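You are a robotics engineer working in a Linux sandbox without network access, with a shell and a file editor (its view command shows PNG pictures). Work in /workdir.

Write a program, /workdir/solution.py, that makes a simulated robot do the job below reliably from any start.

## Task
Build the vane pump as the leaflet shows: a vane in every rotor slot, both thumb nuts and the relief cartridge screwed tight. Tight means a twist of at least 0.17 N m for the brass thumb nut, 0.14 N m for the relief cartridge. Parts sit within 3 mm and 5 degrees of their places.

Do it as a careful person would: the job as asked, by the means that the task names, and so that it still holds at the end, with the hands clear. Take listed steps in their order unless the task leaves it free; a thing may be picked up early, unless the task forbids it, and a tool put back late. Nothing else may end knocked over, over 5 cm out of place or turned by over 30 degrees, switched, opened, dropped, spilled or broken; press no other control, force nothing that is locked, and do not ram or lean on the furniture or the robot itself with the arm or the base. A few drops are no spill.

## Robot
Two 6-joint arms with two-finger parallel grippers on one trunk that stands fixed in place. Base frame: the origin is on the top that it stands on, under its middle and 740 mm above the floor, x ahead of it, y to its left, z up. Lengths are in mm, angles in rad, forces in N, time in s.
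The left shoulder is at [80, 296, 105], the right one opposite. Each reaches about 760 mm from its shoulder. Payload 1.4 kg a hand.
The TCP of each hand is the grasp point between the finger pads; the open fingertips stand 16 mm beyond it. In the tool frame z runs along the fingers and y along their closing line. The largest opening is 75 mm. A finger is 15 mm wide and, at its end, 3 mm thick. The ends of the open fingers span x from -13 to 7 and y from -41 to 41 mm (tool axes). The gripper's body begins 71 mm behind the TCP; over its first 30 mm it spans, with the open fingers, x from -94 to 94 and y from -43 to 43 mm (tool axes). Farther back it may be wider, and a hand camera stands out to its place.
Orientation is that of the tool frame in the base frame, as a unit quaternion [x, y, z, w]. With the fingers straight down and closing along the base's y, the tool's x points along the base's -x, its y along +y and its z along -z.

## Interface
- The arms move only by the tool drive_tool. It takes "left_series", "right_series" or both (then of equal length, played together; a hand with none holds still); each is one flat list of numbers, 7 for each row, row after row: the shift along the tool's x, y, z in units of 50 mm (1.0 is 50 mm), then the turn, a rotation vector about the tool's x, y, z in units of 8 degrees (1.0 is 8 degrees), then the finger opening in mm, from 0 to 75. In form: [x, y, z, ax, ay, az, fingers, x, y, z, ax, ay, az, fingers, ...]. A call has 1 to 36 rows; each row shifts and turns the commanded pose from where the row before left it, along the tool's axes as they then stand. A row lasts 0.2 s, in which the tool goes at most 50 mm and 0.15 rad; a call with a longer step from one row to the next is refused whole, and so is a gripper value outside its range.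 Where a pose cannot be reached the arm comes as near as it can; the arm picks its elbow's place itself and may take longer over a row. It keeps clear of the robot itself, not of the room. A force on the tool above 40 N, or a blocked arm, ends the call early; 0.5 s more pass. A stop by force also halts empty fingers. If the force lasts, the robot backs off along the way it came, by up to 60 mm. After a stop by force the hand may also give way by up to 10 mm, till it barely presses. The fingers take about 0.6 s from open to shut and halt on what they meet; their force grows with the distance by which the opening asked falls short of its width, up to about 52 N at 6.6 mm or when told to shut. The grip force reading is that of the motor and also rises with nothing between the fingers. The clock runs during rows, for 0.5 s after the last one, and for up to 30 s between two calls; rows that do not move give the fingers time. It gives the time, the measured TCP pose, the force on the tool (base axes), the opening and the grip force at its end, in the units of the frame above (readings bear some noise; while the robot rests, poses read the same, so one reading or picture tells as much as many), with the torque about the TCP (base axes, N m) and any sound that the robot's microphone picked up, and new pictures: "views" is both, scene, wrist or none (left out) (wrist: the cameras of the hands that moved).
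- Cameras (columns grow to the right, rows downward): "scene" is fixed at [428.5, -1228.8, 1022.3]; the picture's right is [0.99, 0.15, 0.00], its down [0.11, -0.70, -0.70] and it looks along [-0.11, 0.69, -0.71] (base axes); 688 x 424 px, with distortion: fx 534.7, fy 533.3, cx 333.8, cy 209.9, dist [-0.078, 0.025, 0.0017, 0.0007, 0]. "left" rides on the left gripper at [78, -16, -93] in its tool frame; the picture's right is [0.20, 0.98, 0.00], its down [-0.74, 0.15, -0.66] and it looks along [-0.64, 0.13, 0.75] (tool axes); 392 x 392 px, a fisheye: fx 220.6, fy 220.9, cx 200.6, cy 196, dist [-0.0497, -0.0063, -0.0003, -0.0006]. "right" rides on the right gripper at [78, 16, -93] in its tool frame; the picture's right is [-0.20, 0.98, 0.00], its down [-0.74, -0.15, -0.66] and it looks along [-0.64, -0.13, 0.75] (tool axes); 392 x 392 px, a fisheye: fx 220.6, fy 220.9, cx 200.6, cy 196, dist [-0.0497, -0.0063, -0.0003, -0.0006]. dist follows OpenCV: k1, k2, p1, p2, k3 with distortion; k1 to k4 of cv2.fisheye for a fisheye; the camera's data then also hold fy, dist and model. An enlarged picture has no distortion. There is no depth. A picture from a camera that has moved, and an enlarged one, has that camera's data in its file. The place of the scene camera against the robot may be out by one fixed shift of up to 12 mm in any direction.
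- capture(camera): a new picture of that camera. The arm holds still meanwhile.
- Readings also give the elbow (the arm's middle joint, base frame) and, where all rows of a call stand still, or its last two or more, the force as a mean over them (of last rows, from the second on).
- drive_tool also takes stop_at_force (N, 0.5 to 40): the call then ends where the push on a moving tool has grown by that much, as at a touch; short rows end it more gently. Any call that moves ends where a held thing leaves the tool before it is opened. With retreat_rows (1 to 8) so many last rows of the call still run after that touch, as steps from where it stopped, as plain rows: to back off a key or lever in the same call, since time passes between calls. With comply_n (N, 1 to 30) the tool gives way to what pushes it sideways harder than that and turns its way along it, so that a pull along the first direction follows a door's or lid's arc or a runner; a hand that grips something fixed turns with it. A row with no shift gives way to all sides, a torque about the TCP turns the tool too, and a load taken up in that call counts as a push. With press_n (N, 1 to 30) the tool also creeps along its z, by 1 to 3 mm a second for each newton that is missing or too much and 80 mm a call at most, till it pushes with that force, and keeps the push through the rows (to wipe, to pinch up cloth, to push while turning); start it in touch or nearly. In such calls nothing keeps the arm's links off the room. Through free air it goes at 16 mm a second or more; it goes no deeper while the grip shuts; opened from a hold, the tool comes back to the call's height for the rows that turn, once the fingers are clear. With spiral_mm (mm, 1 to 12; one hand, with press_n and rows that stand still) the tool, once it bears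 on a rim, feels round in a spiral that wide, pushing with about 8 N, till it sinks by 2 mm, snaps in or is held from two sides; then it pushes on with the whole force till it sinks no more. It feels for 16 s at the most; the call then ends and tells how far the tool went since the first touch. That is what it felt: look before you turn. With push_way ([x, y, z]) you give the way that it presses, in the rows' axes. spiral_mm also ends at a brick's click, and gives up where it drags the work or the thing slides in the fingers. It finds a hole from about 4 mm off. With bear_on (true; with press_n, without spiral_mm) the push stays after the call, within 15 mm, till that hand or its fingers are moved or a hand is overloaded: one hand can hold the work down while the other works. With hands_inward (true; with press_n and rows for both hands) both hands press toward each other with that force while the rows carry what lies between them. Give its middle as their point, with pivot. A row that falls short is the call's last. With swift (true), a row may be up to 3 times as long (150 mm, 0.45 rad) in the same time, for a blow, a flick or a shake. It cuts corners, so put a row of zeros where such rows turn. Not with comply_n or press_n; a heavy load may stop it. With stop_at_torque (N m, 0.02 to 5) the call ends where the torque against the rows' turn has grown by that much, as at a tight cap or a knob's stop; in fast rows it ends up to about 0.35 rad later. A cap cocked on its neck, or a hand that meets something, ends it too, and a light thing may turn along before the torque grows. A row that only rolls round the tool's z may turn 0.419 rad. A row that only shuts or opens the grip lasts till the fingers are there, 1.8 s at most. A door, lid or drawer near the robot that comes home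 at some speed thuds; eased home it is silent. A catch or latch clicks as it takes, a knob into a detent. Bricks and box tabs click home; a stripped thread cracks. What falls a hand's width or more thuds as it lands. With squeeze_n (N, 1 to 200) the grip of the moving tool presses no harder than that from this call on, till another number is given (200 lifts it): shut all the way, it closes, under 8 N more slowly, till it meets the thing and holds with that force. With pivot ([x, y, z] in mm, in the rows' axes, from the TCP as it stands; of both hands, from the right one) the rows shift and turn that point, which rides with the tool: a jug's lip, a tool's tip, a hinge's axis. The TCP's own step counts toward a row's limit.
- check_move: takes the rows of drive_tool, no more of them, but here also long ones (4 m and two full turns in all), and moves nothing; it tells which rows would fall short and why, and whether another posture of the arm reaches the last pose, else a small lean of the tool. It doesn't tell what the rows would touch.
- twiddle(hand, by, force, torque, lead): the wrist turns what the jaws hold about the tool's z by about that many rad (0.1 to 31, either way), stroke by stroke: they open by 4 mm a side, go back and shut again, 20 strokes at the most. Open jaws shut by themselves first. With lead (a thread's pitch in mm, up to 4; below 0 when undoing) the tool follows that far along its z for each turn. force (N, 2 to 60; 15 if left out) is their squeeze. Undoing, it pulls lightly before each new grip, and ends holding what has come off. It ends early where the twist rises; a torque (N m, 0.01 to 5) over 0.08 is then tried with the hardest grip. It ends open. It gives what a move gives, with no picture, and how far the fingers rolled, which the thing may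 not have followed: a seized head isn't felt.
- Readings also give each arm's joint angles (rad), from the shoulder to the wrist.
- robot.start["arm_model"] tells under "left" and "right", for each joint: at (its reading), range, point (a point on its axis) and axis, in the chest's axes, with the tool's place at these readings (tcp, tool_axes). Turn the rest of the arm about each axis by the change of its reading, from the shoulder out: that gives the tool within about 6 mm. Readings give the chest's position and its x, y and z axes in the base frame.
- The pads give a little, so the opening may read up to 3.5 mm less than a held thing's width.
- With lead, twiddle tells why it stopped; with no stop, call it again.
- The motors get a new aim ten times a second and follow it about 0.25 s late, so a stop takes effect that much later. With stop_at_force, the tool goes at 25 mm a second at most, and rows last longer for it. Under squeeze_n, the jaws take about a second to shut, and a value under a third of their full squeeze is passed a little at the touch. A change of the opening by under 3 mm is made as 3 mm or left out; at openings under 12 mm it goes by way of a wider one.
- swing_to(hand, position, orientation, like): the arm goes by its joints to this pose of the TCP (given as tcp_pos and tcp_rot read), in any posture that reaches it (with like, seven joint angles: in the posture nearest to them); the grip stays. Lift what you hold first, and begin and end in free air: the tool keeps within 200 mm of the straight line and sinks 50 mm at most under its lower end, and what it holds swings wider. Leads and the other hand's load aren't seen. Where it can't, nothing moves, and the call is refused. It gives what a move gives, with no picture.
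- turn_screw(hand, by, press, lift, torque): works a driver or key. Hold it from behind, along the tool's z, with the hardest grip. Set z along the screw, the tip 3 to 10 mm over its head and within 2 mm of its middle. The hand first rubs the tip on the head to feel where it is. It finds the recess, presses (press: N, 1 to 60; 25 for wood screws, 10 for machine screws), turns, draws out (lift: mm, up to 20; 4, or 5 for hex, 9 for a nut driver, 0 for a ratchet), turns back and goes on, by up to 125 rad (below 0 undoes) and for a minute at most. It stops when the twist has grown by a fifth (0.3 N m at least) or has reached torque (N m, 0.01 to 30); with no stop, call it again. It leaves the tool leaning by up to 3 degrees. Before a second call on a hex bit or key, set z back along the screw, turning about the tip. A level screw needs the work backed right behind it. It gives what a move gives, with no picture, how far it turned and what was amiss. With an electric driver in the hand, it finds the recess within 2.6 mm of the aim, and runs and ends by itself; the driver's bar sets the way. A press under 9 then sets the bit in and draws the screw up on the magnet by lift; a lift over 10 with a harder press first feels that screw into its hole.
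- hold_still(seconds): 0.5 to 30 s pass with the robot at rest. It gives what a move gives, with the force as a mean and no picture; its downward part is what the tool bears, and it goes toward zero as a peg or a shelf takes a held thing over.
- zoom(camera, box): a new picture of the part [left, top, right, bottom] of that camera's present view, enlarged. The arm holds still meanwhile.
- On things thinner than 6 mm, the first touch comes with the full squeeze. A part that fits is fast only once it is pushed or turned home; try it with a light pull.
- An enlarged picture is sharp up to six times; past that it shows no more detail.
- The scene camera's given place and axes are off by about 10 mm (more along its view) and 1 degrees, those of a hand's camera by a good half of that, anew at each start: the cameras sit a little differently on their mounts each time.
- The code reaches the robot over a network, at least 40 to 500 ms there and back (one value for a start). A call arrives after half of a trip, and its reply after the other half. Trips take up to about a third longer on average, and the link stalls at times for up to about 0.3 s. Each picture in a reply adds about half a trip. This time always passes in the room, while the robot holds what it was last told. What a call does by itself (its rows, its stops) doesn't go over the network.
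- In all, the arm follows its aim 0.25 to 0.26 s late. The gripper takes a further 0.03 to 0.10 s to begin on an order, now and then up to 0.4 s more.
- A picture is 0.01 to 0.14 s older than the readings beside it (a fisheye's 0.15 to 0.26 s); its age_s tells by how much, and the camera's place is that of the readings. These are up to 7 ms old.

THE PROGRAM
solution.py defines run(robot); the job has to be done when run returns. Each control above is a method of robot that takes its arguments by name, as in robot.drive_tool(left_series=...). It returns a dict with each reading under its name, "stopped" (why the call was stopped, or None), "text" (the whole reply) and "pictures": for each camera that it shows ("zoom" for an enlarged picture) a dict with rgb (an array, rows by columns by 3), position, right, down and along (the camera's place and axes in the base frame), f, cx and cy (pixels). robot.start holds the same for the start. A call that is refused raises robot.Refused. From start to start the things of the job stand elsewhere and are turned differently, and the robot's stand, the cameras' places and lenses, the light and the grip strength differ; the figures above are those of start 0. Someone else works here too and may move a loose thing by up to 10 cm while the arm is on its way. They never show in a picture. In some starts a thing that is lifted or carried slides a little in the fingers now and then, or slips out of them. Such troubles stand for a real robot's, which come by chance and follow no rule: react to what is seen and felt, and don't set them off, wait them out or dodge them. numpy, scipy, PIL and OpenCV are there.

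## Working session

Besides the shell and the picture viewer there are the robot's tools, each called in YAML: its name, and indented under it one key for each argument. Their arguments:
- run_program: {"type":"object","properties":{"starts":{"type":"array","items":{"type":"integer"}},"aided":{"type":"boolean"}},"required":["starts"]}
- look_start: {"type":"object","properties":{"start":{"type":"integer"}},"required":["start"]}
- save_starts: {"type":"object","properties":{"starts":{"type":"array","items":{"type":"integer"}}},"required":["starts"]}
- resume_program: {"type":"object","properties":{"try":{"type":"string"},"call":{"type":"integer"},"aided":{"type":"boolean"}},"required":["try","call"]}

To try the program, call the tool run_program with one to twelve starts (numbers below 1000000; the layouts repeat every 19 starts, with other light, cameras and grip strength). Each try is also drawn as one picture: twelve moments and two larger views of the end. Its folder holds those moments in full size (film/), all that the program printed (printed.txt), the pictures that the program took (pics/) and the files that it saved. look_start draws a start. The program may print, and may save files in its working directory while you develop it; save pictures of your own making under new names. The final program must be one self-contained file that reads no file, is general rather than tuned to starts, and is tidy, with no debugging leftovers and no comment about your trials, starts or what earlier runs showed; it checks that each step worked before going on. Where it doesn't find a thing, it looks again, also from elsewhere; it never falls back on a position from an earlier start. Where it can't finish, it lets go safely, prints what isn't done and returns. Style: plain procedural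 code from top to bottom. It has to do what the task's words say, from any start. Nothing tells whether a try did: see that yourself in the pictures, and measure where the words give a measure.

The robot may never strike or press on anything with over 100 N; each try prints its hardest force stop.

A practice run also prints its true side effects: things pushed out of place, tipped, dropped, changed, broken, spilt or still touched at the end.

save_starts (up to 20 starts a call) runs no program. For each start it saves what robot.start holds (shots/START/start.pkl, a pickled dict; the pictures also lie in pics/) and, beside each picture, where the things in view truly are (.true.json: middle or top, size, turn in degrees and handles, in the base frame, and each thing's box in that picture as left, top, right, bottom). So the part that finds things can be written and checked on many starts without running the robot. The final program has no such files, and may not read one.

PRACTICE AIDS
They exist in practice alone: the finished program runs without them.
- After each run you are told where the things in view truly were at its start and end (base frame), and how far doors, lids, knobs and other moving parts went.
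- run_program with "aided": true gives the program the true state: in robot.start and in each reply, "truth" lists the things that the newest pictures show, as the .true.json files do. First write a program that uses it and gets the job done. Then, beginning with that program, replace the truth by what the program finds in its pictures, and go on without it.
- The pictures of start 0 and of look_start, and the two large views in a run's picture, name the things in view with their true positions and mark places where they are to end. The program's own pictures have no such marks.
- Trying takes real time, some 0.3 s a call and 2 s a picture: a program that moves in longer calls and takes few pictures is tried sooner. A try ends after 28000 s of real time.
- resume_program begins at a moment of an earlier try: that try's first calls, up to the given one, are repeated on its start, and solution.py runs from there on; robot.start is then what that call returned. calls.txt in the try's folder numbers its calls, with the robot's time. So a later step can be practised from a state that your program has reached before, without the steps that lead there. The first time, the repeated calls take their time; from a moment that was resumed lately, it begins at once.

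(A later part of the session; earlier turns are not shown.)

View /workdir/runs/031_start44/film.png

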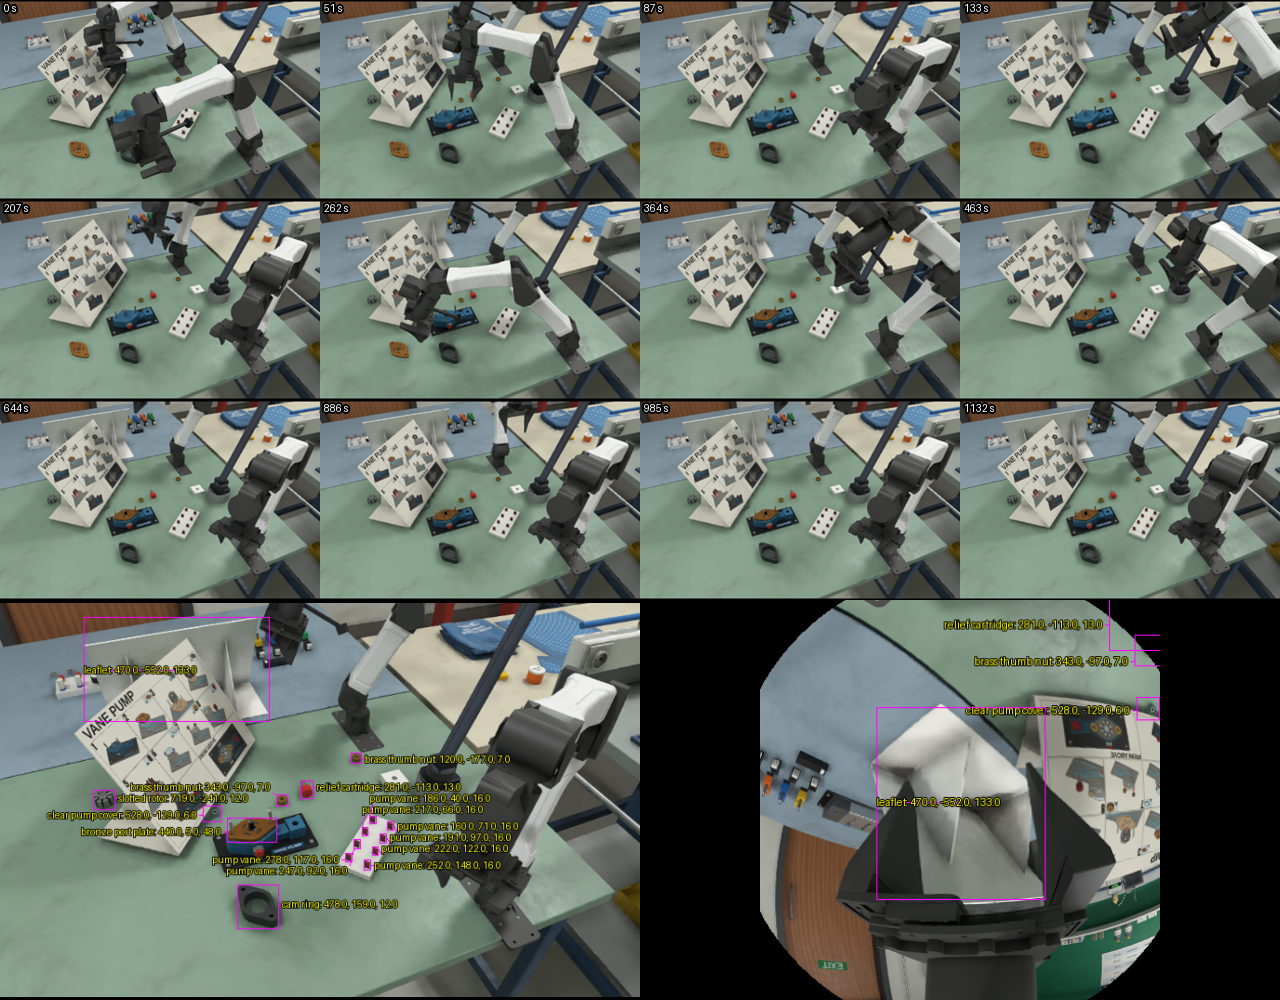

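```bash
cd /workdir; ls; wc -l src/*; cat dev/wrapper.py; cat dev/build.py; cat dev/run.py
```

```text
dev
mont.py
pics
runs
shots
solution.py
src
start0
v
   221 src/a_geo.py
   179 src/b_shapes.py
   181 src/c_vision.py
   181 src/d_arm.py
   295 src/e_plan.py
   319 src/f_look.py
   179 src/g_find.py
   270 src/h_hand.py
   239 src/i_job.py
   155 src/j_screw.py
    86 src/k_run.py
  2305 total
exec(open('/workdir/dev/run.py').read())
run=guarded(_run)
"""Builds the self-contained program from src/."""
import glob,re,ast,sys
src=''.join(open(f).read() for f in sorted(glob.glob('/workdir/src/*.py')))
src=re.sub(r'\n\ndef note\(\*_\):\n    pass\n','',src)
tree=ast.parse(src);drop=set()
for n in ast.walk(tree):
    if isinstance(n,ast.Expr) and isinstance(n.value,ast.Call) and getattr(n.value.func,'id','')=='note':
        drop|=set(range(n.lineno,n.end_lineno+1))
out=''.join(l for i,l in enumerate(src.splitlines(True),1) if i not in drop)
out=re.sub(r'\n{4,}','\n\n\n',out)
ast.parse(out)
assert 'note(' not in out
open(sys.argv[1] if len(sys.argv)>1 else '/workdir/dev/final.py','w').write(out)
print(len(out.splitlines()),'lines; longest',max(map(len,out.splitlines())))
# shared by development programs
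import sys,os,glob,pickle,time,json,traceback
for _f in sorted(glob.glob('/workdir/src/*.py')): exec(compile(open(_f).read(),_f,'exec'),globals())
import types;_m=types.ModuleType('recmod');_m.Record=Record;Record.__module__='recmod';sys.modules['recmod']=_m
np.set_printoptions(precision=2,suppress=True,linewidth=220)
START=int(os.getcwd().split('start')[-1].split('_')[0]) if 'start' in os.getcwd() else -1
_log=open('log.txt','w') if START>=0 else sys.stdout
def log(*a): print('%6.1f'%getattr(world,'reply',{}).get('clock',0),*a,file=_log,flush=True)
KEEP=[];REC=[];NV=[0]
def pack(view): return dict(rgb=cv2.imencode('.png',view.rgb)[1],T=view.T,f=view.f,centre=view.centre)
def keep(tag,view,arm,**kw):
    NV[0]+=1
    with open('keep.pkl','ab') as f:
        pickle.dump(dict(tag=tag,n=NV[0],view=pack(view),h=arm.name,hand=hand_pose(arm),read=arm.read,play=arm.play,mount=arm.mount,width=arm.width,belief=world.belief,
          things=[(t.kind.name,t.T,t.doubt) for t in world.things],truth=world.reply.get('truth'),clock=world.reply['clock'],**kw),f)
def dump(**kw): pickle.dump(dict(rec=REC,**kw),open('data.pkl','wb'))
def truthT(t): return pose([t['centre'][0],t['centre'][1],t['foot_top_z'][0]],(0,0,t['yaw']*DEG))
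def dt(A,B): return twist(inv(A)@B)*[1,1,1,57.3,57.3,57.3]
def note(tag,*a):
    if tag=='first':
        sights,pumps,leaflets=a
        log('pumps',[('%.2f'%p.score,int(p.length),p.T[:3,3].round(),round(yaw_of(p.T)/DEG)) for p in pumps])
        log('leafs',[('%.2f'%p.score,int(p.length),p.T[:3,3].round(),round(yaw_of(p.T)/DEG)) for p in leaflets])
        for (v,_),arm in zip(sights,world.arms+world.arms): keep('first',v,arm)
    elif len(a)==4 and hasattr(a[1],'rgb'):
        arm,view,found,T=a
        keep(tag,view,arm,T=found.T,T0=T,score=found.score)
        log('#%d'%NV[0],tag,arm.name[0],'f%d'%view.f,'score %.2f'%found.score,'len %d'%found.length,dt(T,found.T))
    elif tag=='red': log('red',*a) if 1.08<a[1]<1.25 or 4<a[0]<16 and a[1]<1.25 else None
    else: log(tag,*a)
_send=send
def send(arm,aims,grip=None,**o):
    r0,a0=arm.read,arm.aim
    r=_send(arm,aims,grip,**o)
    REC.append(dict(h=arm.name,a0=a0,aims=np.array(aims),r0=r0,r1=arm.read,heading=arm.heading,clock=r['clock'],o=o,F=r[arm.name+'_contact_force'],held=arm.held is not None))
    if r['stopped']: log('STOPPED',r['stopped'])
    return r
def start_things(n):
    out={}
    for f in glob.glob(f'/workdir/shots/{n%19}/pics/*.true.json'):
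        for t in json.load(open(f))['things']: out[(t['name'],tuple(t.get('centre',t.get('top',[]))))]=t
    return list(out.values())
def guarded(body):
    def run(robot):
        try: body(robot)
        except Exception: log(traceback.format_exc());print(traceback.format_exc()[-700:])
        log('cpu',time.process_time());dump()
    return run
class Counting:
    def __init__(s,robot,n=0): s.r=robot;s.n=n;s.start=robot.start;s.Refused=robot.Refused
    def __getattr__(s,k):
        f=getattr(s.r,k)
        def g(**kw):
            s.n+=1
            return f(**kw)
        return g
ALLK={k:v for k,v in globals().items() if isinstance(v,Record) and hasattr(v,'blocks')}
class Pk(pickle.Pickler):
    def persistent_id(s,o):
        if isinstance(o,Counting): return 'robot'
        if isinstance(o,Record):
            for k,v in ALLK.items():
                if o is v: return k
def checkpoint(name,**kw):
    with open(f'ck_{name}.pkl','wb') as f: Pk(f).dump((vars(world),world.robot.n,kw))
    log('CHECKPOINT',name,'call',world.robot.n)
def restore(robot,path):
    class Un(pickle.Unpickler):
        def persistent_load(s,k): return robot if k=='robot' else ALLK[k]
    w,robot.n,kw=Un(open('/workdir/runs/'+path,'rb')).load()
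    vars(world).update(w);log('restored',robot.start['clock'],world.reply['clock'])
    return Record(**kw)
def guarded(body):
    def run(robot):
        try: body(Counting(robot))
        except Exception: log(traceback.format_exc());print(traceback.format_exc()[-500:])
        log('cpu',time.process_time());dump()
    return run
def truth_of(name): return [(t['centre'],t['yaw'],t['tilt']) for t in world.reply.get('truth',{}).get('things',[]) if name in t['name']] if isinstance(world.reply.get('truth'),dict) else [(t['centre'],t['yaw'],t['tilt']) for t in world.reply.get('truth') or [] if name in t['name']]

_attempt=attempt;_run=run;NSTEP=[0]
def attempt(step,*a):
    checkpoint('s%d'%NSTEP[0]);log('STEP',NSTEP[0],step.__name__,[getattr(x,'name',x) for x in a]);NSTEP[0]+=1
    return _attempt(step,*a)
_note=note
def note(tag,*a):
    _note(tag,*a)
    if tag=='TROUBLE': log('   ',' < '.join('%s:%d'%(f.name,f.lineno) for f in traceback.extract_tb(a[0].__traceback__)[::-1]))
def go_on(robot,path,last=99):
    restore(robot,path);k=NSTEP[0]=int(path.split('_s')[-1][:-4])
    for name,*st in STEPS[k:last+1]:
        if not attempt(*st): print('Not done',name);break
    attempt(withdraw)
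class Abort(Exception): pass
NT=[0];LIMIT=dict(troubles=8,clock=3400)
_note2=note
def note(tag,*a):
    _note2(tag,*a)
    NT[0]+=tag=='TROUBLE'
    if NT[0]>=LIMIT['troubles'] or world.reply['clock']>LIMIT['clock']: raise Abort('dev abort')
```

```bash
cd /workdir; cat src/a_geo.py src/b_shapes.py src/c_vision.py
```

```text
import os

os.environ.setdefault('OPENBLAS_NUM_THREADS', '1')

from itertools import islice, product
from math import cos, sin

import cv2
import numpy as np
from numpy.linalg import inv, norm
from scipy.optimize import linear_sum_assignment
from scipy.spatial import ConvexHull, cKDTree
from scipy.spatial.transform import Rotation

cv2.setNumThreads(1)
PI = np.pi
DEG = PI / 180
UP = np.array([0., 0., 1.])


class Record:
    """A few named values."""

    def __init__(self, **values):
        vars(self).update(values)


class Trouble(Exception):
    """A step did not work."""


# ---------------------------------------------------------------- poses

def pose(p=(0, 0, 0), turn=(0, 0, 0)):
    """A 4 x 4 pose from a place and a rotation vector."""
    T = np.eye(4)
    T[:3, :3] = cv2.Rodrigues(np.array(turn, float))[0]
    T[:3, 3] = p
    return T


def shift(x=0., y=0., z=0.):
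    return np.array([[1, 0, 0, x], [0, 1, 0, y], [0, 0, 1, z], [0, 0, 0, 1.]])


def rot_x(a):
    return np.array([[1, 0, 0, 0], [0, cos(a), -sin(a), 0], [0, sin(a), cos(a), 0], [0, 0, 0, 1.]])


def rot_y(a):
    return np.array([[cos(a), 0, sin(a), 0], [0, 1, 0, 0], [-sin(a), 0, cos(a), 0], [0, 0, 0, 1.]])


def rot_z(a):
    return np.array([[cos(a), -sin(a), 0, 0], [sin(a), cos(a), 0, 0], [0, 0, 1, 0], [0, 0, 0, 1.]])


def twist(T):
    """The six numbers (place, rotation vector) that pose() makes T from."""
    R = T[:3, :3]
    w = np.array([R[2, 1] - R[1, 2], R[0, 2] - R[2, 0], R[1, 0] - R[0, 1]]) / 2
    s, c = norm(w), (np.trace(R) - 1) / 2
    if c < 0 and s < 1e-3:
        return np.r_[T[:3, 3], cv2.Rodrigues(R)[0].ravel()]
    return np.r_[T[:3, 3], w * (np.arctan2(s, c) / s if s > 1e-12 else 1)]


def moved(T, points):
    return np.asarray(points, float) @ T[:3, :3].T + T[:3, 3]


def yaw_of(T):
    return np.arctan2(T[1, 0] - T[0, 1], T[0, 0] + T[1, 1])


def tilt_of(T):
    return np.arccos(np.clip(T[2, 2], -1, 1))


def wrap(a, period=2 * PI):
    return (a + period / 2) % period - period / 2


def unit(v):
    return v / (norm(v, axis=-1, keepdims=True) + 1e-12)


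def blend(A, B, s):
    """The pose at the share s of the straight way from A to B."""
    d = twist(inv(A) @ B) * s
    return A @ pose(d[:3], d[3:])


# ---------------------------------------------------------------- shapes
# A shape is a list of convex solids and a table of short pieces of its edges. A row of the table
# holds the piece's middle, the way to its end, the normals of the two faces that meet there, a flag
# for a crease (other edges show only where they are the outline), and how deep in a hole it lies.

def edge_rows(a, b, n1, n2, crease, step, sunk=0.):
    n = max(1, int(round(norm(b - a) / step)))
    points = a + (b - a) * ((np.arange(n) + 0.5) / n)[:, None]
    return np.c_[points, np.tile(np.r_[(b - a) / (2 * n), n1, n2, crease, sunk], (n, 1))]


def solid(*levels, step=2.):
    """The convex solid round some (outline, height) levels."""
    points = np.vstack([np.c_[outline, np.full(len(outline), z)] for outline, z in levels])
    hull = ConvexHull(points)
    planes, rows = hull.equations, []
    for i, k in product(range(len(planes)), range(3)):
        j = hull.neighbors[i, k]
        flat = planes[i, :3] @ planes[j, :3]
        if j > i and flat < 0.9999:
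            a, b = points[np.delete(hull.simplices[i], k)]
            rows.append(edge_rows(a, b, planes[i, :3], planes[j, :3], flat < 0.8, step))
    planes = planes[np.unique(planes.round(3) + 0., axis=0, return_index=True)[1]]
    return Record(solids=[(planes, points[hull.vertices])], edges=np.vstack(rows))


def mark(outline, z, normal=UP, step=2.):
    """A closed line on a face: a hole's rim or a print."""
    points = np.c_[outline, np.full(len(outline), z)]
    rows = [edge_rows(a, b, normal, normal, 1, step) for a, b in zip(points, np.roll(points, 1, 0))]
    return Record(solids=[], edges=np.vstack(rows))


def hole(rim, foot, z, depth, step=2.):
    """A hole in the level z whose bevel runs from the outline rim down to the outline foot."""
    points, rows = np.c_[foot, np.full(len(foot), z - depth)], []
    for a, b in zip(points, np.roll(points, -1, 0)):
        normal = unit(unit(np.cross(UP, b - a)) + 0.8 * UP)
        rows.append(edge_rows(a, b, normal, normal, 1, step, depth))
    return joined(mark(rim, z, step=step), Record(solids=[], edges=np.vstack(rows)))


def unmarked(shape):
    """The shape as something that only hides what lies behind it."""
    return Record(solids=shape.solids, edges=shape.edges[:0])


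def placed(T, shape):
    R, e = T[:3, :3], shape.edges
    edges = np.c_[moved(T, e[:, :3]), e[:, 3:6] @ R.T, e[:, 6:9] @ R.T, e[:, 9:12] @ R.T, e[:, 12:]]
    back = inv(T)
    return Record(solids=[(planes @ back, moved(T, corners)) for planes, corners in shape.solids], edges=edges)


def joined(*shapes):
    return Record(solids=[s for shape in shapes for s in shape.solids],
                  edges=np.vstack([np.zeros((0, 14))] + [shape.edges for shape in shapes]))


def corners_of(shape):
    return np.vstack([corners for _, corners in shape.solids])


def circle(r, n=24, x=0., y=0., phase=0.):
    a = phase + np.arange(n) * 2 * PI / n
    return np.c_[x + r * np.cos(a), y + r * np.sin(a)]


def rectangle(length, width, x=0., y=0.):
    return np.array([[1, 1], [-1, 1], [-1, -1], [1, -1]]) * [length / 2, width / 2] + [x, y]


def bevelled(outline, z0, z1, bevel, step=2.):
    """A prism with bevelled top and bottom edges; outline(inset) gives its outline."""
    return solid((outline(bevel), z0), (outline(0), z0 + bevel), (outline(0), z1 - bevel), (outline(bevel), z1),
                 step=step)


def capped(outline, z0, z1, bevel, step=2.):
    """A prism with a bevelled top edge."""
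    return solid((outline(0), z0), (outline(0), z1 - bevel), (outline(bevel), z1), step=step)


def prism(outline, z0, z1, step=2.):
    return solid((outline, z0), (outline, z1), step=step)


def knurled(tips, valleys, teeth, z0, z1, bevel, step=2.):
    """A toothed wheel with bevelled ends; its solid is the core inside the teeth."""
    star = circle(1, 2 * teeth)
    radii = np.tile([tips, valleys], teeth)[:, None]
    rings = np.array([np.c_[star * (radii - inset), np.full(len(star), z)]
                      for inset, z in ((bevel, z0), (0, z0 + bevel), (0, z1 - bevel), (bevel, z1))])
    ahead = np.roll(rings, -1, 1)
    sides = unit(np.cross(ahead[:-1] - rings[:-1], rings[1:] - rings[:-1]))
    faces = [np.tile(-UP, (len(star), 1)), *sides, np.tile(UP, (len(star), 1))]
    rows = [edge_rows(rings[k, i], ahead[k, i], faces[k][i], faces[k + 1][i], 1, step)
            for k, i in product(range(4), range(len(star)))]
    rows += [edge_rows(rings[1, i], rings[2, i], sides[1, i - 1], sides[1, i], 1, step) for i in range(0, len(star), 2)]
    core = bevelled(lambda i: circle(valleys - 0.03 - i, teeth, phase=PI / teeth), z0, z1, bevel)
    return Record(solids=core.solids, edges=np.vstack(rows))


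def band(radius, z):
    """A line round a shaft."""
    points = np.c_[circle(radius + 0.05), np.full(24, z)]
    rows = [edge_rows(a, b, *[unit((a + b) * [1, 1, 0])] * 2, 1, 9) for a, b in zip(points, np.roll(points, 1, 0))]
    return Record(solids=[], edges=np.vstack(rows))


def hidden(eye, points, solids, slack=0.3):
    """Which points are hidden from the eye by one of the solids."""
    span = norm(eye - points, axis=1)
    way = (eye - points) / span[:, None]
    out = np.zeros(len(points), bool)
    for planes, corners in solids:
        middle = corners.mean(0)
        radius = norm(corners - middle, axis=1).max()
        along = ((middle - points) * way).sum(1)
        near = np.flatnonzero(~out & (along > -radius)
                              & (((middle - points) ** 2).sum(1) - along ** 2 < radius ** 2))
        if len(near):
            rate = way[near] @ planes[:, :3].T
            t = -(points[near] @ planes[:, :3].T + planes[:, 3] + 0.02) / np.where(abs(rate) < 1e-9, 1e-9, rate)
            enter = np.where(rate < -1e-9, t, 0).max(1).clip(0)
            leave = np.minimum(np.where(rate >= -1e-9, t, np.inf).min(1), span[near])
            out[near] = leave - enter > slack
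    return out


# ---------------------------------------------------------------- the things of the job
# The pump's frame lies on the table under the shaft, with x toward the relief port. A loose part's
# frame is in the middle of its underside as it is fitted, with x along its long side.

STUD_X, PORT_X = 40., 92.1
BODY_TOP, PORT_FOOT, PORT_TOP, SHAFT_TOP, STUD_TOP = 44., 18.8, 33.5, 74.2, 95.6
PLATE_TOP = BODY_TOP + 8
RING_TOP = PLATE_TOP + 24
COVER_TOP = RING_TOP + 12
POCKETS = list(product((-60, -20, 20, 60), (-20, 20)))
IN_SLOT = [rot_z(k * PI / 4) @ shift(15.5) for k in range(8)]
IN_POCKET = [shift(x, y, 4) @ rot_z(PI / 2) for x, y in POCKETS]


def lozenge(grow):
    """The outline that body, plate, ring and cover share, grown by so much."""
    a = np.array([13.5, 41, 66]) * DEG
    r = np.array([10.6, 10.7, 10.9]) + grow
    quarter = np.r_[np.c_[STUD_X + r * np.cos(a), r * np.sin(a)], circle(30 + grow, 32, phase=PI / 32)[5:8]]
    return np.vstack([quarter * signs for signs in product((1, -1), repeat=2)])


def stud_holes(z):
    return joined(*[hole(circle(4.47, 16, x), circle(3.48, 16, x), z, 1) for x in (-STUD_X, STUD_X)])


def pump_shape():
    base = 8.05
    bits = [bevelled(lambda i: rectangle(200.2 - 2 * i, 100.2 - 2 * i, 25), 0, 8, 1.7, 3),
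            capped(lambda i: lozenge(4.2 - i), base, BODY_TOP, 1.5),
            capped(lambda i: circle(6.85 - i), BODY_TOP + 0.05, 51.5, 0.6),
            capped(lambda i: rectangle(9.05 - 2 * i, 9.05 - 2 * i), BODY_TOP, SHAFT_TOP, 1.24),
            capped(lambda i: rectangle(36.2 - 2 * i, 28 - 2 * i, 58), base, 29.8, 3),
            prism(rectangle(34, 36, PORT_X), base, PORT_TOP),
            hole(circle(7.68, 24, PORT_X), circle(6.55, 24, PORT_X), PORT_TOP, 1.15),
            mark(rectangle(70.1, 14.05, 62.15, -38.1), base)]
    for side in (-1, 1):
        bits.append(capped(lambda i: circle(3 - i, 16, side * STUD_X), BODY_TOP + 0.05, STUD_TOP, 1))
        bits += [prism(circle(4.5, 6, 25 + end * 88.3, side * 39.2), base, 10.1) for end in (-1, 1)]
        plug = joined(prism(circle(12.1, 6, phase=PI / 6), 28, 42.25), capped(lambda i: circle(8.95 - i), 42.3, 49.15, 0.9))
        bits.append(placed(pose((0, 0, 24.85), (-side * PI / 2, 0, 0)), plug))
    return joined(*bits)


def plate_shape():
    bits = [bevelled(lambda i: lozenge(-i), 0, 8, 0.45), stud_holes(8),
            hole(circle(8.8, 16, phase=PI / 16), circle(7.8, 16, phase=PI / 16), 8, 1)]
    for k in range(4):
        a = (45 + 90 * k + np.linspace(-24, 24, 5)) * DEG
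        arc = np.c_[np.cos(a), np.sin(a)]
        bits.append(mark(np.r_[15.47 * arc, 19.5 * arc[::-1]], 8))
    return joined(*bits)


def ring_shape():
    bore = circle(1, 36)
    return joined(capped(lambda i: lozenge(-i), 0, 24, 0.5), stud_holes(24),
                  hole(bore * [26.5, 23.1], bore * [25.5, 22.1], 24, 1))


def cover_shape():
    sleeves = [mark(circle(r / np.cos(PI / 12), 12, x, phase=PI / 12), 12.05)
               for r in (5, 6) for x in (-STUD_X, STUD_X)]
    return joined(prism(lozenge(0), 0, 12), *sleeves)


def rotor_shape():
    def land(inset):
        half, r = 2.29 + inset, 21 - inset
        a = np.linspace(-1, 1, 4) * (PI / 8 - np.arcsin(half / r))
        return np.r_[[[half / sin(PI / 8), 0]], r * np.c_[np.cos(a), np.sin(a)]]

    hub = capped(lambda i: circle((9 - i) / cos(PI / 8), 8, phase=PI / 8), 0, 24, 0.82, 1.5)
    shape = joined(hub, *[placed(rot_z((k + 0.5) * PI / 4), capped(land, 0, 24, 0.82, 1.5)) for k in range(8)])
    shape.edges = shape.edges[shape.edges[:, 2] > 0.5]
    return shape


def vane_shape():
    return bevelled(lambda i: np.r_[rectangle(11 - 2 * i, 3), rectangle(10, 4 - 2 * i)], 0, 24, 0.5, 1.5)


def holder_shape():
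    pockets = [hole(rectangle(6.4, 13.6, x, y), rectangle(4.8, 12, x, y), 12, 0.8, 1.5) for x, y in POCKETS]
    return joined(prism(rectangle(160, 70), 0, 12, 4), *pockets)


def block_shape():
    return joined(prism(rectangle(50, 50), 0, 18, 3), mark(circle(7.5), 18))


def nut_shape():
    return joined(knurled(12.5, 11.84, 24, 2.94, 13, 0.34), unmarked(prism(circle(6), 0, 2.9)),
                  hole(circle(3.79, 16), circle(3.35, 16), 13.05, 0.44))


def cartridge_shape():
    return joined(bevelled(lambda i: circle(6 - i), 0, 19, 1.23), band(5.95, 5.52), band(5.95, 6.53),
                  unmarked(prism(circle(10), 16, 24)), knurled(13, 12.27, 20, 23.94, 41.94, 0.5))


def leaflet_shape():
    """The frame is in the middle of the sheet's lower edge, with x to the reader's right."""
    prints = [mark(rectangle(137, 68, 100.5, 46), 0.05, step=10), mark(rectangle(400, 88, 0, 227), 0.05, step=14)]
    sheet = joined(prism(rectangle(420, 302, 0, 151), -2, 0, 10), *prints)
    return joined(placed(rot_x(60.8 * DEG), sheet), prism(rectangle(420, 200, 0, 101), 0, 2, 10))


# Cuts through a finger: z, x of the front, y of the pad, y of the outer face, x of the back.
FINGER = np.array([(16, 5.3, 0, 2.2, -5.7), (14.44, 5.1, 0, 3.12, -7.5), (1.85, 5.05, 0.05, 5.37, -18.8),
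                   (-11.47, 5.3, 0.84, 7.6, -30.9), (-40, 5.5, 2.25, 19.36, -53.8), (-64, 5.5, 3, 25, -75)])


def fingers_shape(opening):
    """Both fingers in the tool frame; only their outlines count as edges."""
    bits = []
    for side, k in product((-1, 1), range(len(FINGER) - 1)):
        bit = solid(*[((np.array([[front, pad], [front, outer], [back, pad + 1], [back, pad]]) + [0, opening / 2])
                       * [1, side], z) for z, front, pad, outer, back in FINGER[k:k + 2]], step=1.5)
        e = bit.edges
        e[:, 12] = 0
        bit.edges = e[((abs(e[:, 5]) > 1e-3) | (e[:, 2] > 15)) & (e[:, 2] > -40)]
        bits.append(bit)
    return joined(*bits)


def kind_of(name, shape, period=2 * PI, **more):
    """A kind of thing. It looks the same after a turn by period; blocks are the corners of its bulk."""
    usual = dict(name=name, shape=shape, period=period, blocks=[corners_of(shape)], rest=0., spins=[np.eye(4)],
                 radius=norm(corners_of(shape)[:, :2], axis=1).max(), upright=None, turned=np.eye(4), makeshift=(),
                 tolerance=(0.6, 1.8, 0.02, 0.014), drop=0., proud=3., tight=0.)
    return Record(**{**usual, **more})


def lying(kind, turned, **more):
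    """The same kind of thing on its side; turned takes it there."""
    shape = placed(turned, kind.shape)
    same = {name: vars(kind)[name] for name in ('weight', 'tolerance', 'entry', 'drop')}
    return kind_of(kind.name, shape, upright=kind, turned=turned, rest=-corners_of(shape)[:, 2].min(), **same, **more)


PUMP = kind_of('pump body', pump_shape())
PUMP.blocks = [corners for _, corners in PUMP.shape.solids if corners[:, 2].max() > 11 or np.ptp(corners[:, 0]) > 50]
LEAFLET = kind_of('leaflet', leaflet_shape())
HOLDER = kind_of('vane holder', holder_shape(), PI)
HOLDER.blocks = [corners_of(joined(HOLDER.shape, prism(rectangle(124, 51), 12, 28)))]
BLOCK = kind_of('cartridge holder', block_shape(), PI / 2)

# A part weighs weight (N). It is gripped with the fingertips at the height tip of its frame, closing
# along its y turned by one of turns, where it is width wide; makeshift are further grips (place along
# x, turn, width) that only serve to bring it nearer. spins are turns that shift its teeth. It begins to
# go on at the height entry over its seat, lined up within tolerance (sideways, in height, in tilt and
# in turn). It is let go at the height drop, and then stands no more than proud over its seat. If it has
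# a thread, it is tight at the twist tight (N m).
FLANKS = np.array([0, 11.25, -11.25, 22.5, -22.5, 180, 191.25, 168.75, 202.5, 157.5]) * DEG
OFF_MIDDLE = [(x, turn, 60) for x in (-14, 14) for turn in np.array([0, 28, -28, 180, 208, 152]) * DEG]
LOBES = [(x, turn, 80 - 1.2 * abs(x)) for x in (-40, -28, 28, 40) for turn in FLANKS]
ASKEW = ([(0, turn * DEG, 31) for turn in (22, -22, 202, 158)]
         + [(-12, turn * DEG, 44) for turn in (75, 90, 105, -75, -90, -105)])
PLATE = kind_of('port plate', plate_shape(), PI, weight=2.4, tip=2., turns=FLANKS, width=60, makeshift=OFF_MIDDLE,
                entry=STUD_TOP - BODY_TOP)
ROTOR = kind_of('rotor', rotor_shape(), PI / 4, weight=1.8, tip=8., turns=(np.arange(8) + 0.5) * PI / 4, width=42,
                entry=SHAFT_TOP - PLATE_TOP)
RING = kind_of('cam ring', ring_shape(), PI, weight=3.7, tip=7., turns=FLANKS, width=60, makeshift=OFF_MIDDLE,
               entry=STUD_TOP - PLATE_TOP)
VANE = kind_of('vane', vane_shape(), PI, weight=0., tip=15., turns=(0, PI), width=4, entry=24., drop=14., proud=5.,
               makeshift=[(0, -PI / 2, 11), (0, PI / 2, 11)], tolerance=(0.55, 1.8, 0.02, 0.03))
COVER = kind_of('cover', cover_shape(), PI, weight=0.6, tip=3., turns=FLANKS, width=60, makeshift=OFF_MIDDLE + LOBES,
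                entry=STUD_TOP - RING_TOP)
NUT = kind_of('thumb nut', nut_shape(), PI / 12, weight=0.4, tip=3.5, turns=np.arange(12) * PI / 6, width=25,
              spins=[rot_z(a * DEG) for a in (0, 5, -5)], entry=STUD_TOP - COVER_TOP, drop=7., proud=10.,
              tight=0.17, tolerance=(0.6, 1.8, 0.02, 0.1))
CARTRIDGE = kind_of('relief cartridge', cartridge_shape(), PI / 10, weight=0.8, tip=28., turns=np.arange(10) * PI / 5,
                    width=26, spins=[rot_z(a * DEG) for a in (0, 6, -6)], entry=PORT_TOP - PORT_FOOT, drop=6.,
                    proud=8.5, tight=0.14, tolerance=(0.7, 1.8, 0.02, 0.1))
LYING_CARTRIDGE = lying(CARTRIDGE, rot_y(PI / 2) @ shift(0, 0, -33), tip=-7., turns=(0, PI), width=26,
                        spins=[rot_x(a * DEG) for a in (0, 6, -6)], makeshift=ASKEW)


# ---------------------------------------------------------------- fitting shapes to pictures
# A view is an enlarged picture (which has no distortion) with the pose of its camera.

def make_view(picture, camera):
    rgb = np.asarray(picture['rgb'])[..., :3]
    return Record(rgb=rgb, T=camera, f=picture['f'], centre=np.array([picture['cx'], picture['cy']]), edges=None)


def slopes(rgb):
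    """How steeply the colour changes at each pixel, and in which direction."""
    smooth = cv2.GaussianBlur(np.asarray(rgb, np.float32), (0, 0), 0.7)
    gx, gy = (cv2.Scharr(smooth, cv2.CV_32F, dx, 1 - dx, scale=1 / 32) for dx in (1, 0))
    xx, xy, yy = (gx * gx).sum(2), (gx * gy).sum(2), (gy * gy).sum(2)
    return np.sqrt(np.hypot(xx - yy, 2 * xy)), 0.5 * np.arctan2(2 * xy, xx - yy)


def project(view, points):
    d = (points - view.T[:3, 3]) @ view.T[:3, :3]
    return view.centre + view.f * d[..., :2] / np.maximum(d[..., 2:], 1e-3)


def in_picture(view, uv, margin=2):
    return ((uv > margin) & (uv < np.array(view.rgb.shape[1::-1]) - 1 - margin)).all(-1)


def sample(image, uv):
    """The image's values at a list or a grid of places."""
    uv = np.asarray(uv, np.float32)
    if uv.ndim == 2:
        grid = np.resize(uv, (len(uv) // 1000 + 1, 1000, 2))
        return sample(image, grid).reshape(-1, *image.shape[2:])[:len(uv)]
    return cv2.remap(image, uv[..., 0], uv[..., 1], cv2.INTER_LINEAR, borderMode=cv2.BORDER_REPLICATE)


def seen_edges(eye, shape, T, screens=()):
    """The rows of the shape's edge table that show to the eye when the shape is at T."""
    back = inv(T)
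    e = shape.edges
    to_eye = unit(moved(back, eye) - e[:, :3])
    a, b = (to_eye * e[:, 6:9]).sum(1), (to_eye * e[:, 9:12]).sum(1)
    e = e[(a * b < 0) | ((e[:, 12] > 0) & (a > 0.08) & (b > 0.08))]
    e = e[~hidden(moved(back, eye), e[:, :3] + 3 * e[:, 13:] * unit(moved(back, eye) - e[:, :3]), shape.solids)]
    return e[~hidden(eye, moved(T, e[:, :3]), [s for screen in screens for s in screen.solids])]


def picture_edges(view):
    """The edge points of the picture, with their normals and how clear each is (0 to 1)."""
    if view.edges is None:
        size, angle = slopes(view.rgb)
        grain = max(2., 3 * np.percentile(size[::3, ::3], 35))
        j, i = np.nonzero((size > grain) & (size > 0.3 * cv2.dilate(size, np.ones((5, 5)))))
        uv, normals = np.c_[i, j].astype(float), np.c_[np.cos(angle[j, i]), np.sin(angle[j, i])]
        left, right = (sample(size, (uv + s * normals)) for s in (-1, 1))
        mid = size[j, i]
        peak = (mid > left) & (mid >= right) & in_picture(view, uv)
        uv += normals * (0.5 * (left - right) / np.minimum(left + right - 2 * mid, -1e-6))[:, None]
        clear = (mid[peak] - 0.8 * grain) / (mid[peak] + 0.8 * grain)
        view.edges = Record(uv=uv[peak], normals=normals[peak], clear=clear, tree=cKDTree(uv[peak]))
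    return view.edges


def pair_edges(view, rows, T, reach):
    """Pairs the edge rows of a shape at T with the picture's edge points within reach pixels."""
    points = moved(T, rows[:, :3])
    uv = project(view, points)
    along = project(view, points + rows[:, 3:6] @ T[:3, :3].T) - uv
    half = norm(along, axis=1)
    across = unit(along[:, ::-1] * [1, -1])
    edges = picture_edges(view)
    lists = edges.tree.query_ball_point(uv, np.hypot(half, reach))
    i = np.repeat(np.arange(len(uv)), [len(near) for near in lists])
    j = np.concatenate([[], *lists]).astype(int)
    d = edges.uv[j] - uv[i]
    agree = (edges.normals[j] * across[i]).sum(1) ** 2
    keep = (abs((d * along[i]).sum(1)) <= half[i] ** 2) & (agree > 0.8)
    i, j, d, agree = i[keep], j[keep], d[keep], agree[keep]
    to_camera = inv(view.T) @ T
    c = moved(to_camera, rows[:, :3])
    pull = np.c_[across, -(across * c[:, :2]).sum(1) / c[:, 2]] * view.f / c[:, 2:] @ to_camera[:3, :3]
    return Record(J=np.c_[pull, np.cross(rows[:, :3], pull)], length=2 * half, row=i, point=j,
                  offset=(d * across[i]).sum(1), clear=edges.clear[j] * np.minimum(1, 8 * (agree - 0.8)))


def pair_weights(pairs, moves, width):
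    """How much each pair counts once the rows have moved across themselves by so many pixels."""
    near = np.exp(-0.5 * ((pairs.offset - moves[pairs.row]) / width) ** 2)
    weights = pairs.clear * near / (np.bincount(pairs.point, near)[pairs.point] + 0.15)
    claimed = np.bincount(pairs.row, weights, len(moves))
    return weights / np.maximum(claimed / (pairs.length + 0.5), 1)[pairs.row]


def fit(sights, T, spread, widths=(5, 3, 2, 1.3, 0.9, 0.7), anchor=None):
    """Moves a thing from T till its edges lie on those of the pictures.

    A sight is a view, the thing's shape in it, and the shapes that may hide it there.
    spread is how far (mm and rad, in the shape's axes) it may plausibly be from the anchor, or
    from T. The result holds the pose and its covariance, the length in pixels of the edges that
    should show, and the share of them that was found.
    """
    anchor = T if anchor is None else anchor
    prior = np.diag(1 / np.asarray(spread, float) ** 2)
    result = Record(T=T, score=0., length=0., cov=inv(prior))
    for width in widths:
        paired = []
        for view, shape, screens in sights:
            rows = seen_edges(view.T[:3, 3], shape, T, screens)
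            rows = rows[in_picture(view, project(view, moved(T, rows[:, :3])))]
            if len(rows):
                paired.append(pair_edges(view, rows, T, 3 * width + 1))
        if not paired:
            return result
        length = sum(pairs.length.sum() for pairs in paired)
        noise = width ** 2 * max(5., length / 150)
        away, step = twist(inv(anchor) @ T), np.zeros(6)
        for _ in range(6):
            info, push = prior, -prior @ away
            for pairs in paired:
                weights = pair_weights(pairs, pairs.J @ step, width) / noise
                info = info + (pairs.J.T * np.bincount(pairs.row, weights, len(pairs.J))) @ pairs.J
                push = push + pairs.J.T @ np.bincount(pairs.row, weights * pairs.offset, len(pairs.J))
            step = np.linalg.solve(info, push)
        T = T @ pose(step[:3], step[3:])
        found = sum(pair_weights(pairs, pairs.J @ step, 0.6).sum() for pairs in paired)
        result = Record(T=T, score=found / length, length=length, cov=inv(info))
    return result


def top_view(view, centre, half, z, grain):
    """The picture as seen from above on the level z, and which of its pixels are real."""
    ticks = np.arange(-int(half / grain), int(half / grain) + 1) * grain
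    x, y = np.meshgrid(centre[0] + ticks, centre[1] + ticks)
    uv = project(view, np.dstack([x, y, np.full_like(x, z)]))
    shrink = grain * view.f / norm(view.T[:3, 3] - [*centre[:2], z])
    rgb = cv2.GaussianBlur(view.rgb, (0, 0), 0.35 * shrink) if shrink > 1.5 else view.rgb
    return sample(rgb, uv.clip(-9, 2000)), in_picture(view, uv)


def direction_maps(rgb, real):
    """For each of 12 directions, how clearly an edge of that direction runs near each pixel."""
    size, angle = slopes(rgb)
    ridge = size > 0.75 * cv2.dilate(size, np.ones((3, 3)))
    clear = np.maximum(size - 1.5, 0) * ridge * real
    clear = clear / (clear + 6)
    maps = []
    for k in range(12):
        m = (clear * np.cos(angle - k * PI / 12) ** 12).astype(np.float32)
        m = cv2.GaussianBlur(cv2.dilate(m, np.ones((2, 2)), anchor=(k % 2, k % 2)), (0, 0), 0.9)
        maps.append(m - 0.5 * cv2.blur(m, (15, 15)))
    return maps


def search(view, shape, T, radius, turns, grain, screens=(), keep=3):
    """The best poses for the shape within radius of T, level with it and turned by one of turns."""
    eye = view.T[:3, 3]
    corners = moved(T, corners_of(shape))
    z = corners[:, 2].mean()
    layouts = []
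    for turn in turns:
        U = pose(T[:3, 3], (0, 0, turn)) @ shift(*-T[:3, 3]) @ T
        rows = seen_edges(eye, shape, U, screens)
        rows = rows[::len(rows) // 250 + 1]
        ends = [moved(U, rows[:, :3] + s * rows[:, 3:6]) - eye for s in (0, 0.1)]
        a, b = (eye[:2] + e[:, :2] * (z - eye[2]) / np.minimum(e[:, 2:], -1) for e in ends)
        directions = np.round(np.arctan2((a - b)[:, 0], (b - a)[:, 1]) / (PI / 12)).astype(int) % 12
        layouts.append((U, np.round((a - T[:2, 3]) / grain).astype(int).clip(-300, 300), directions))
    r = int(radius / grain) + 1
    n = r + max(abs(cells).max(initial=0) for _, cells, _ in layouts) + 1
    maps = direction_maps(*top_view(view, T[:2, 3], (n + 0.5) * grain, z, grain))
    scores = np.zeros((len(layouts), 2 * r + 1, 2 * r + 1), np.float32)
    for score, (_, cells, directions) in zip(scores, layouts):
        for (i, j), k in zip(cells + n - r, directions):
            score += maps[k][j:j + 2 * r + 1, i:i + 2 * r + 1]
        score /= max(len(cells), 1)
    best = []
    for _ in range(keep):
        k, j, i = np.unravel_index(scores.argmax(), scores.shape)
        best.append((scores[k, j, i], shift((i - r) * grain, (j - r) * grain) @ layouts[k][0]))
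        scores[max(k - 2, 0):k + 3, max(j - 4, 0):j + 5, max(i - 4, 0):i + 5] = -1
    return best
```

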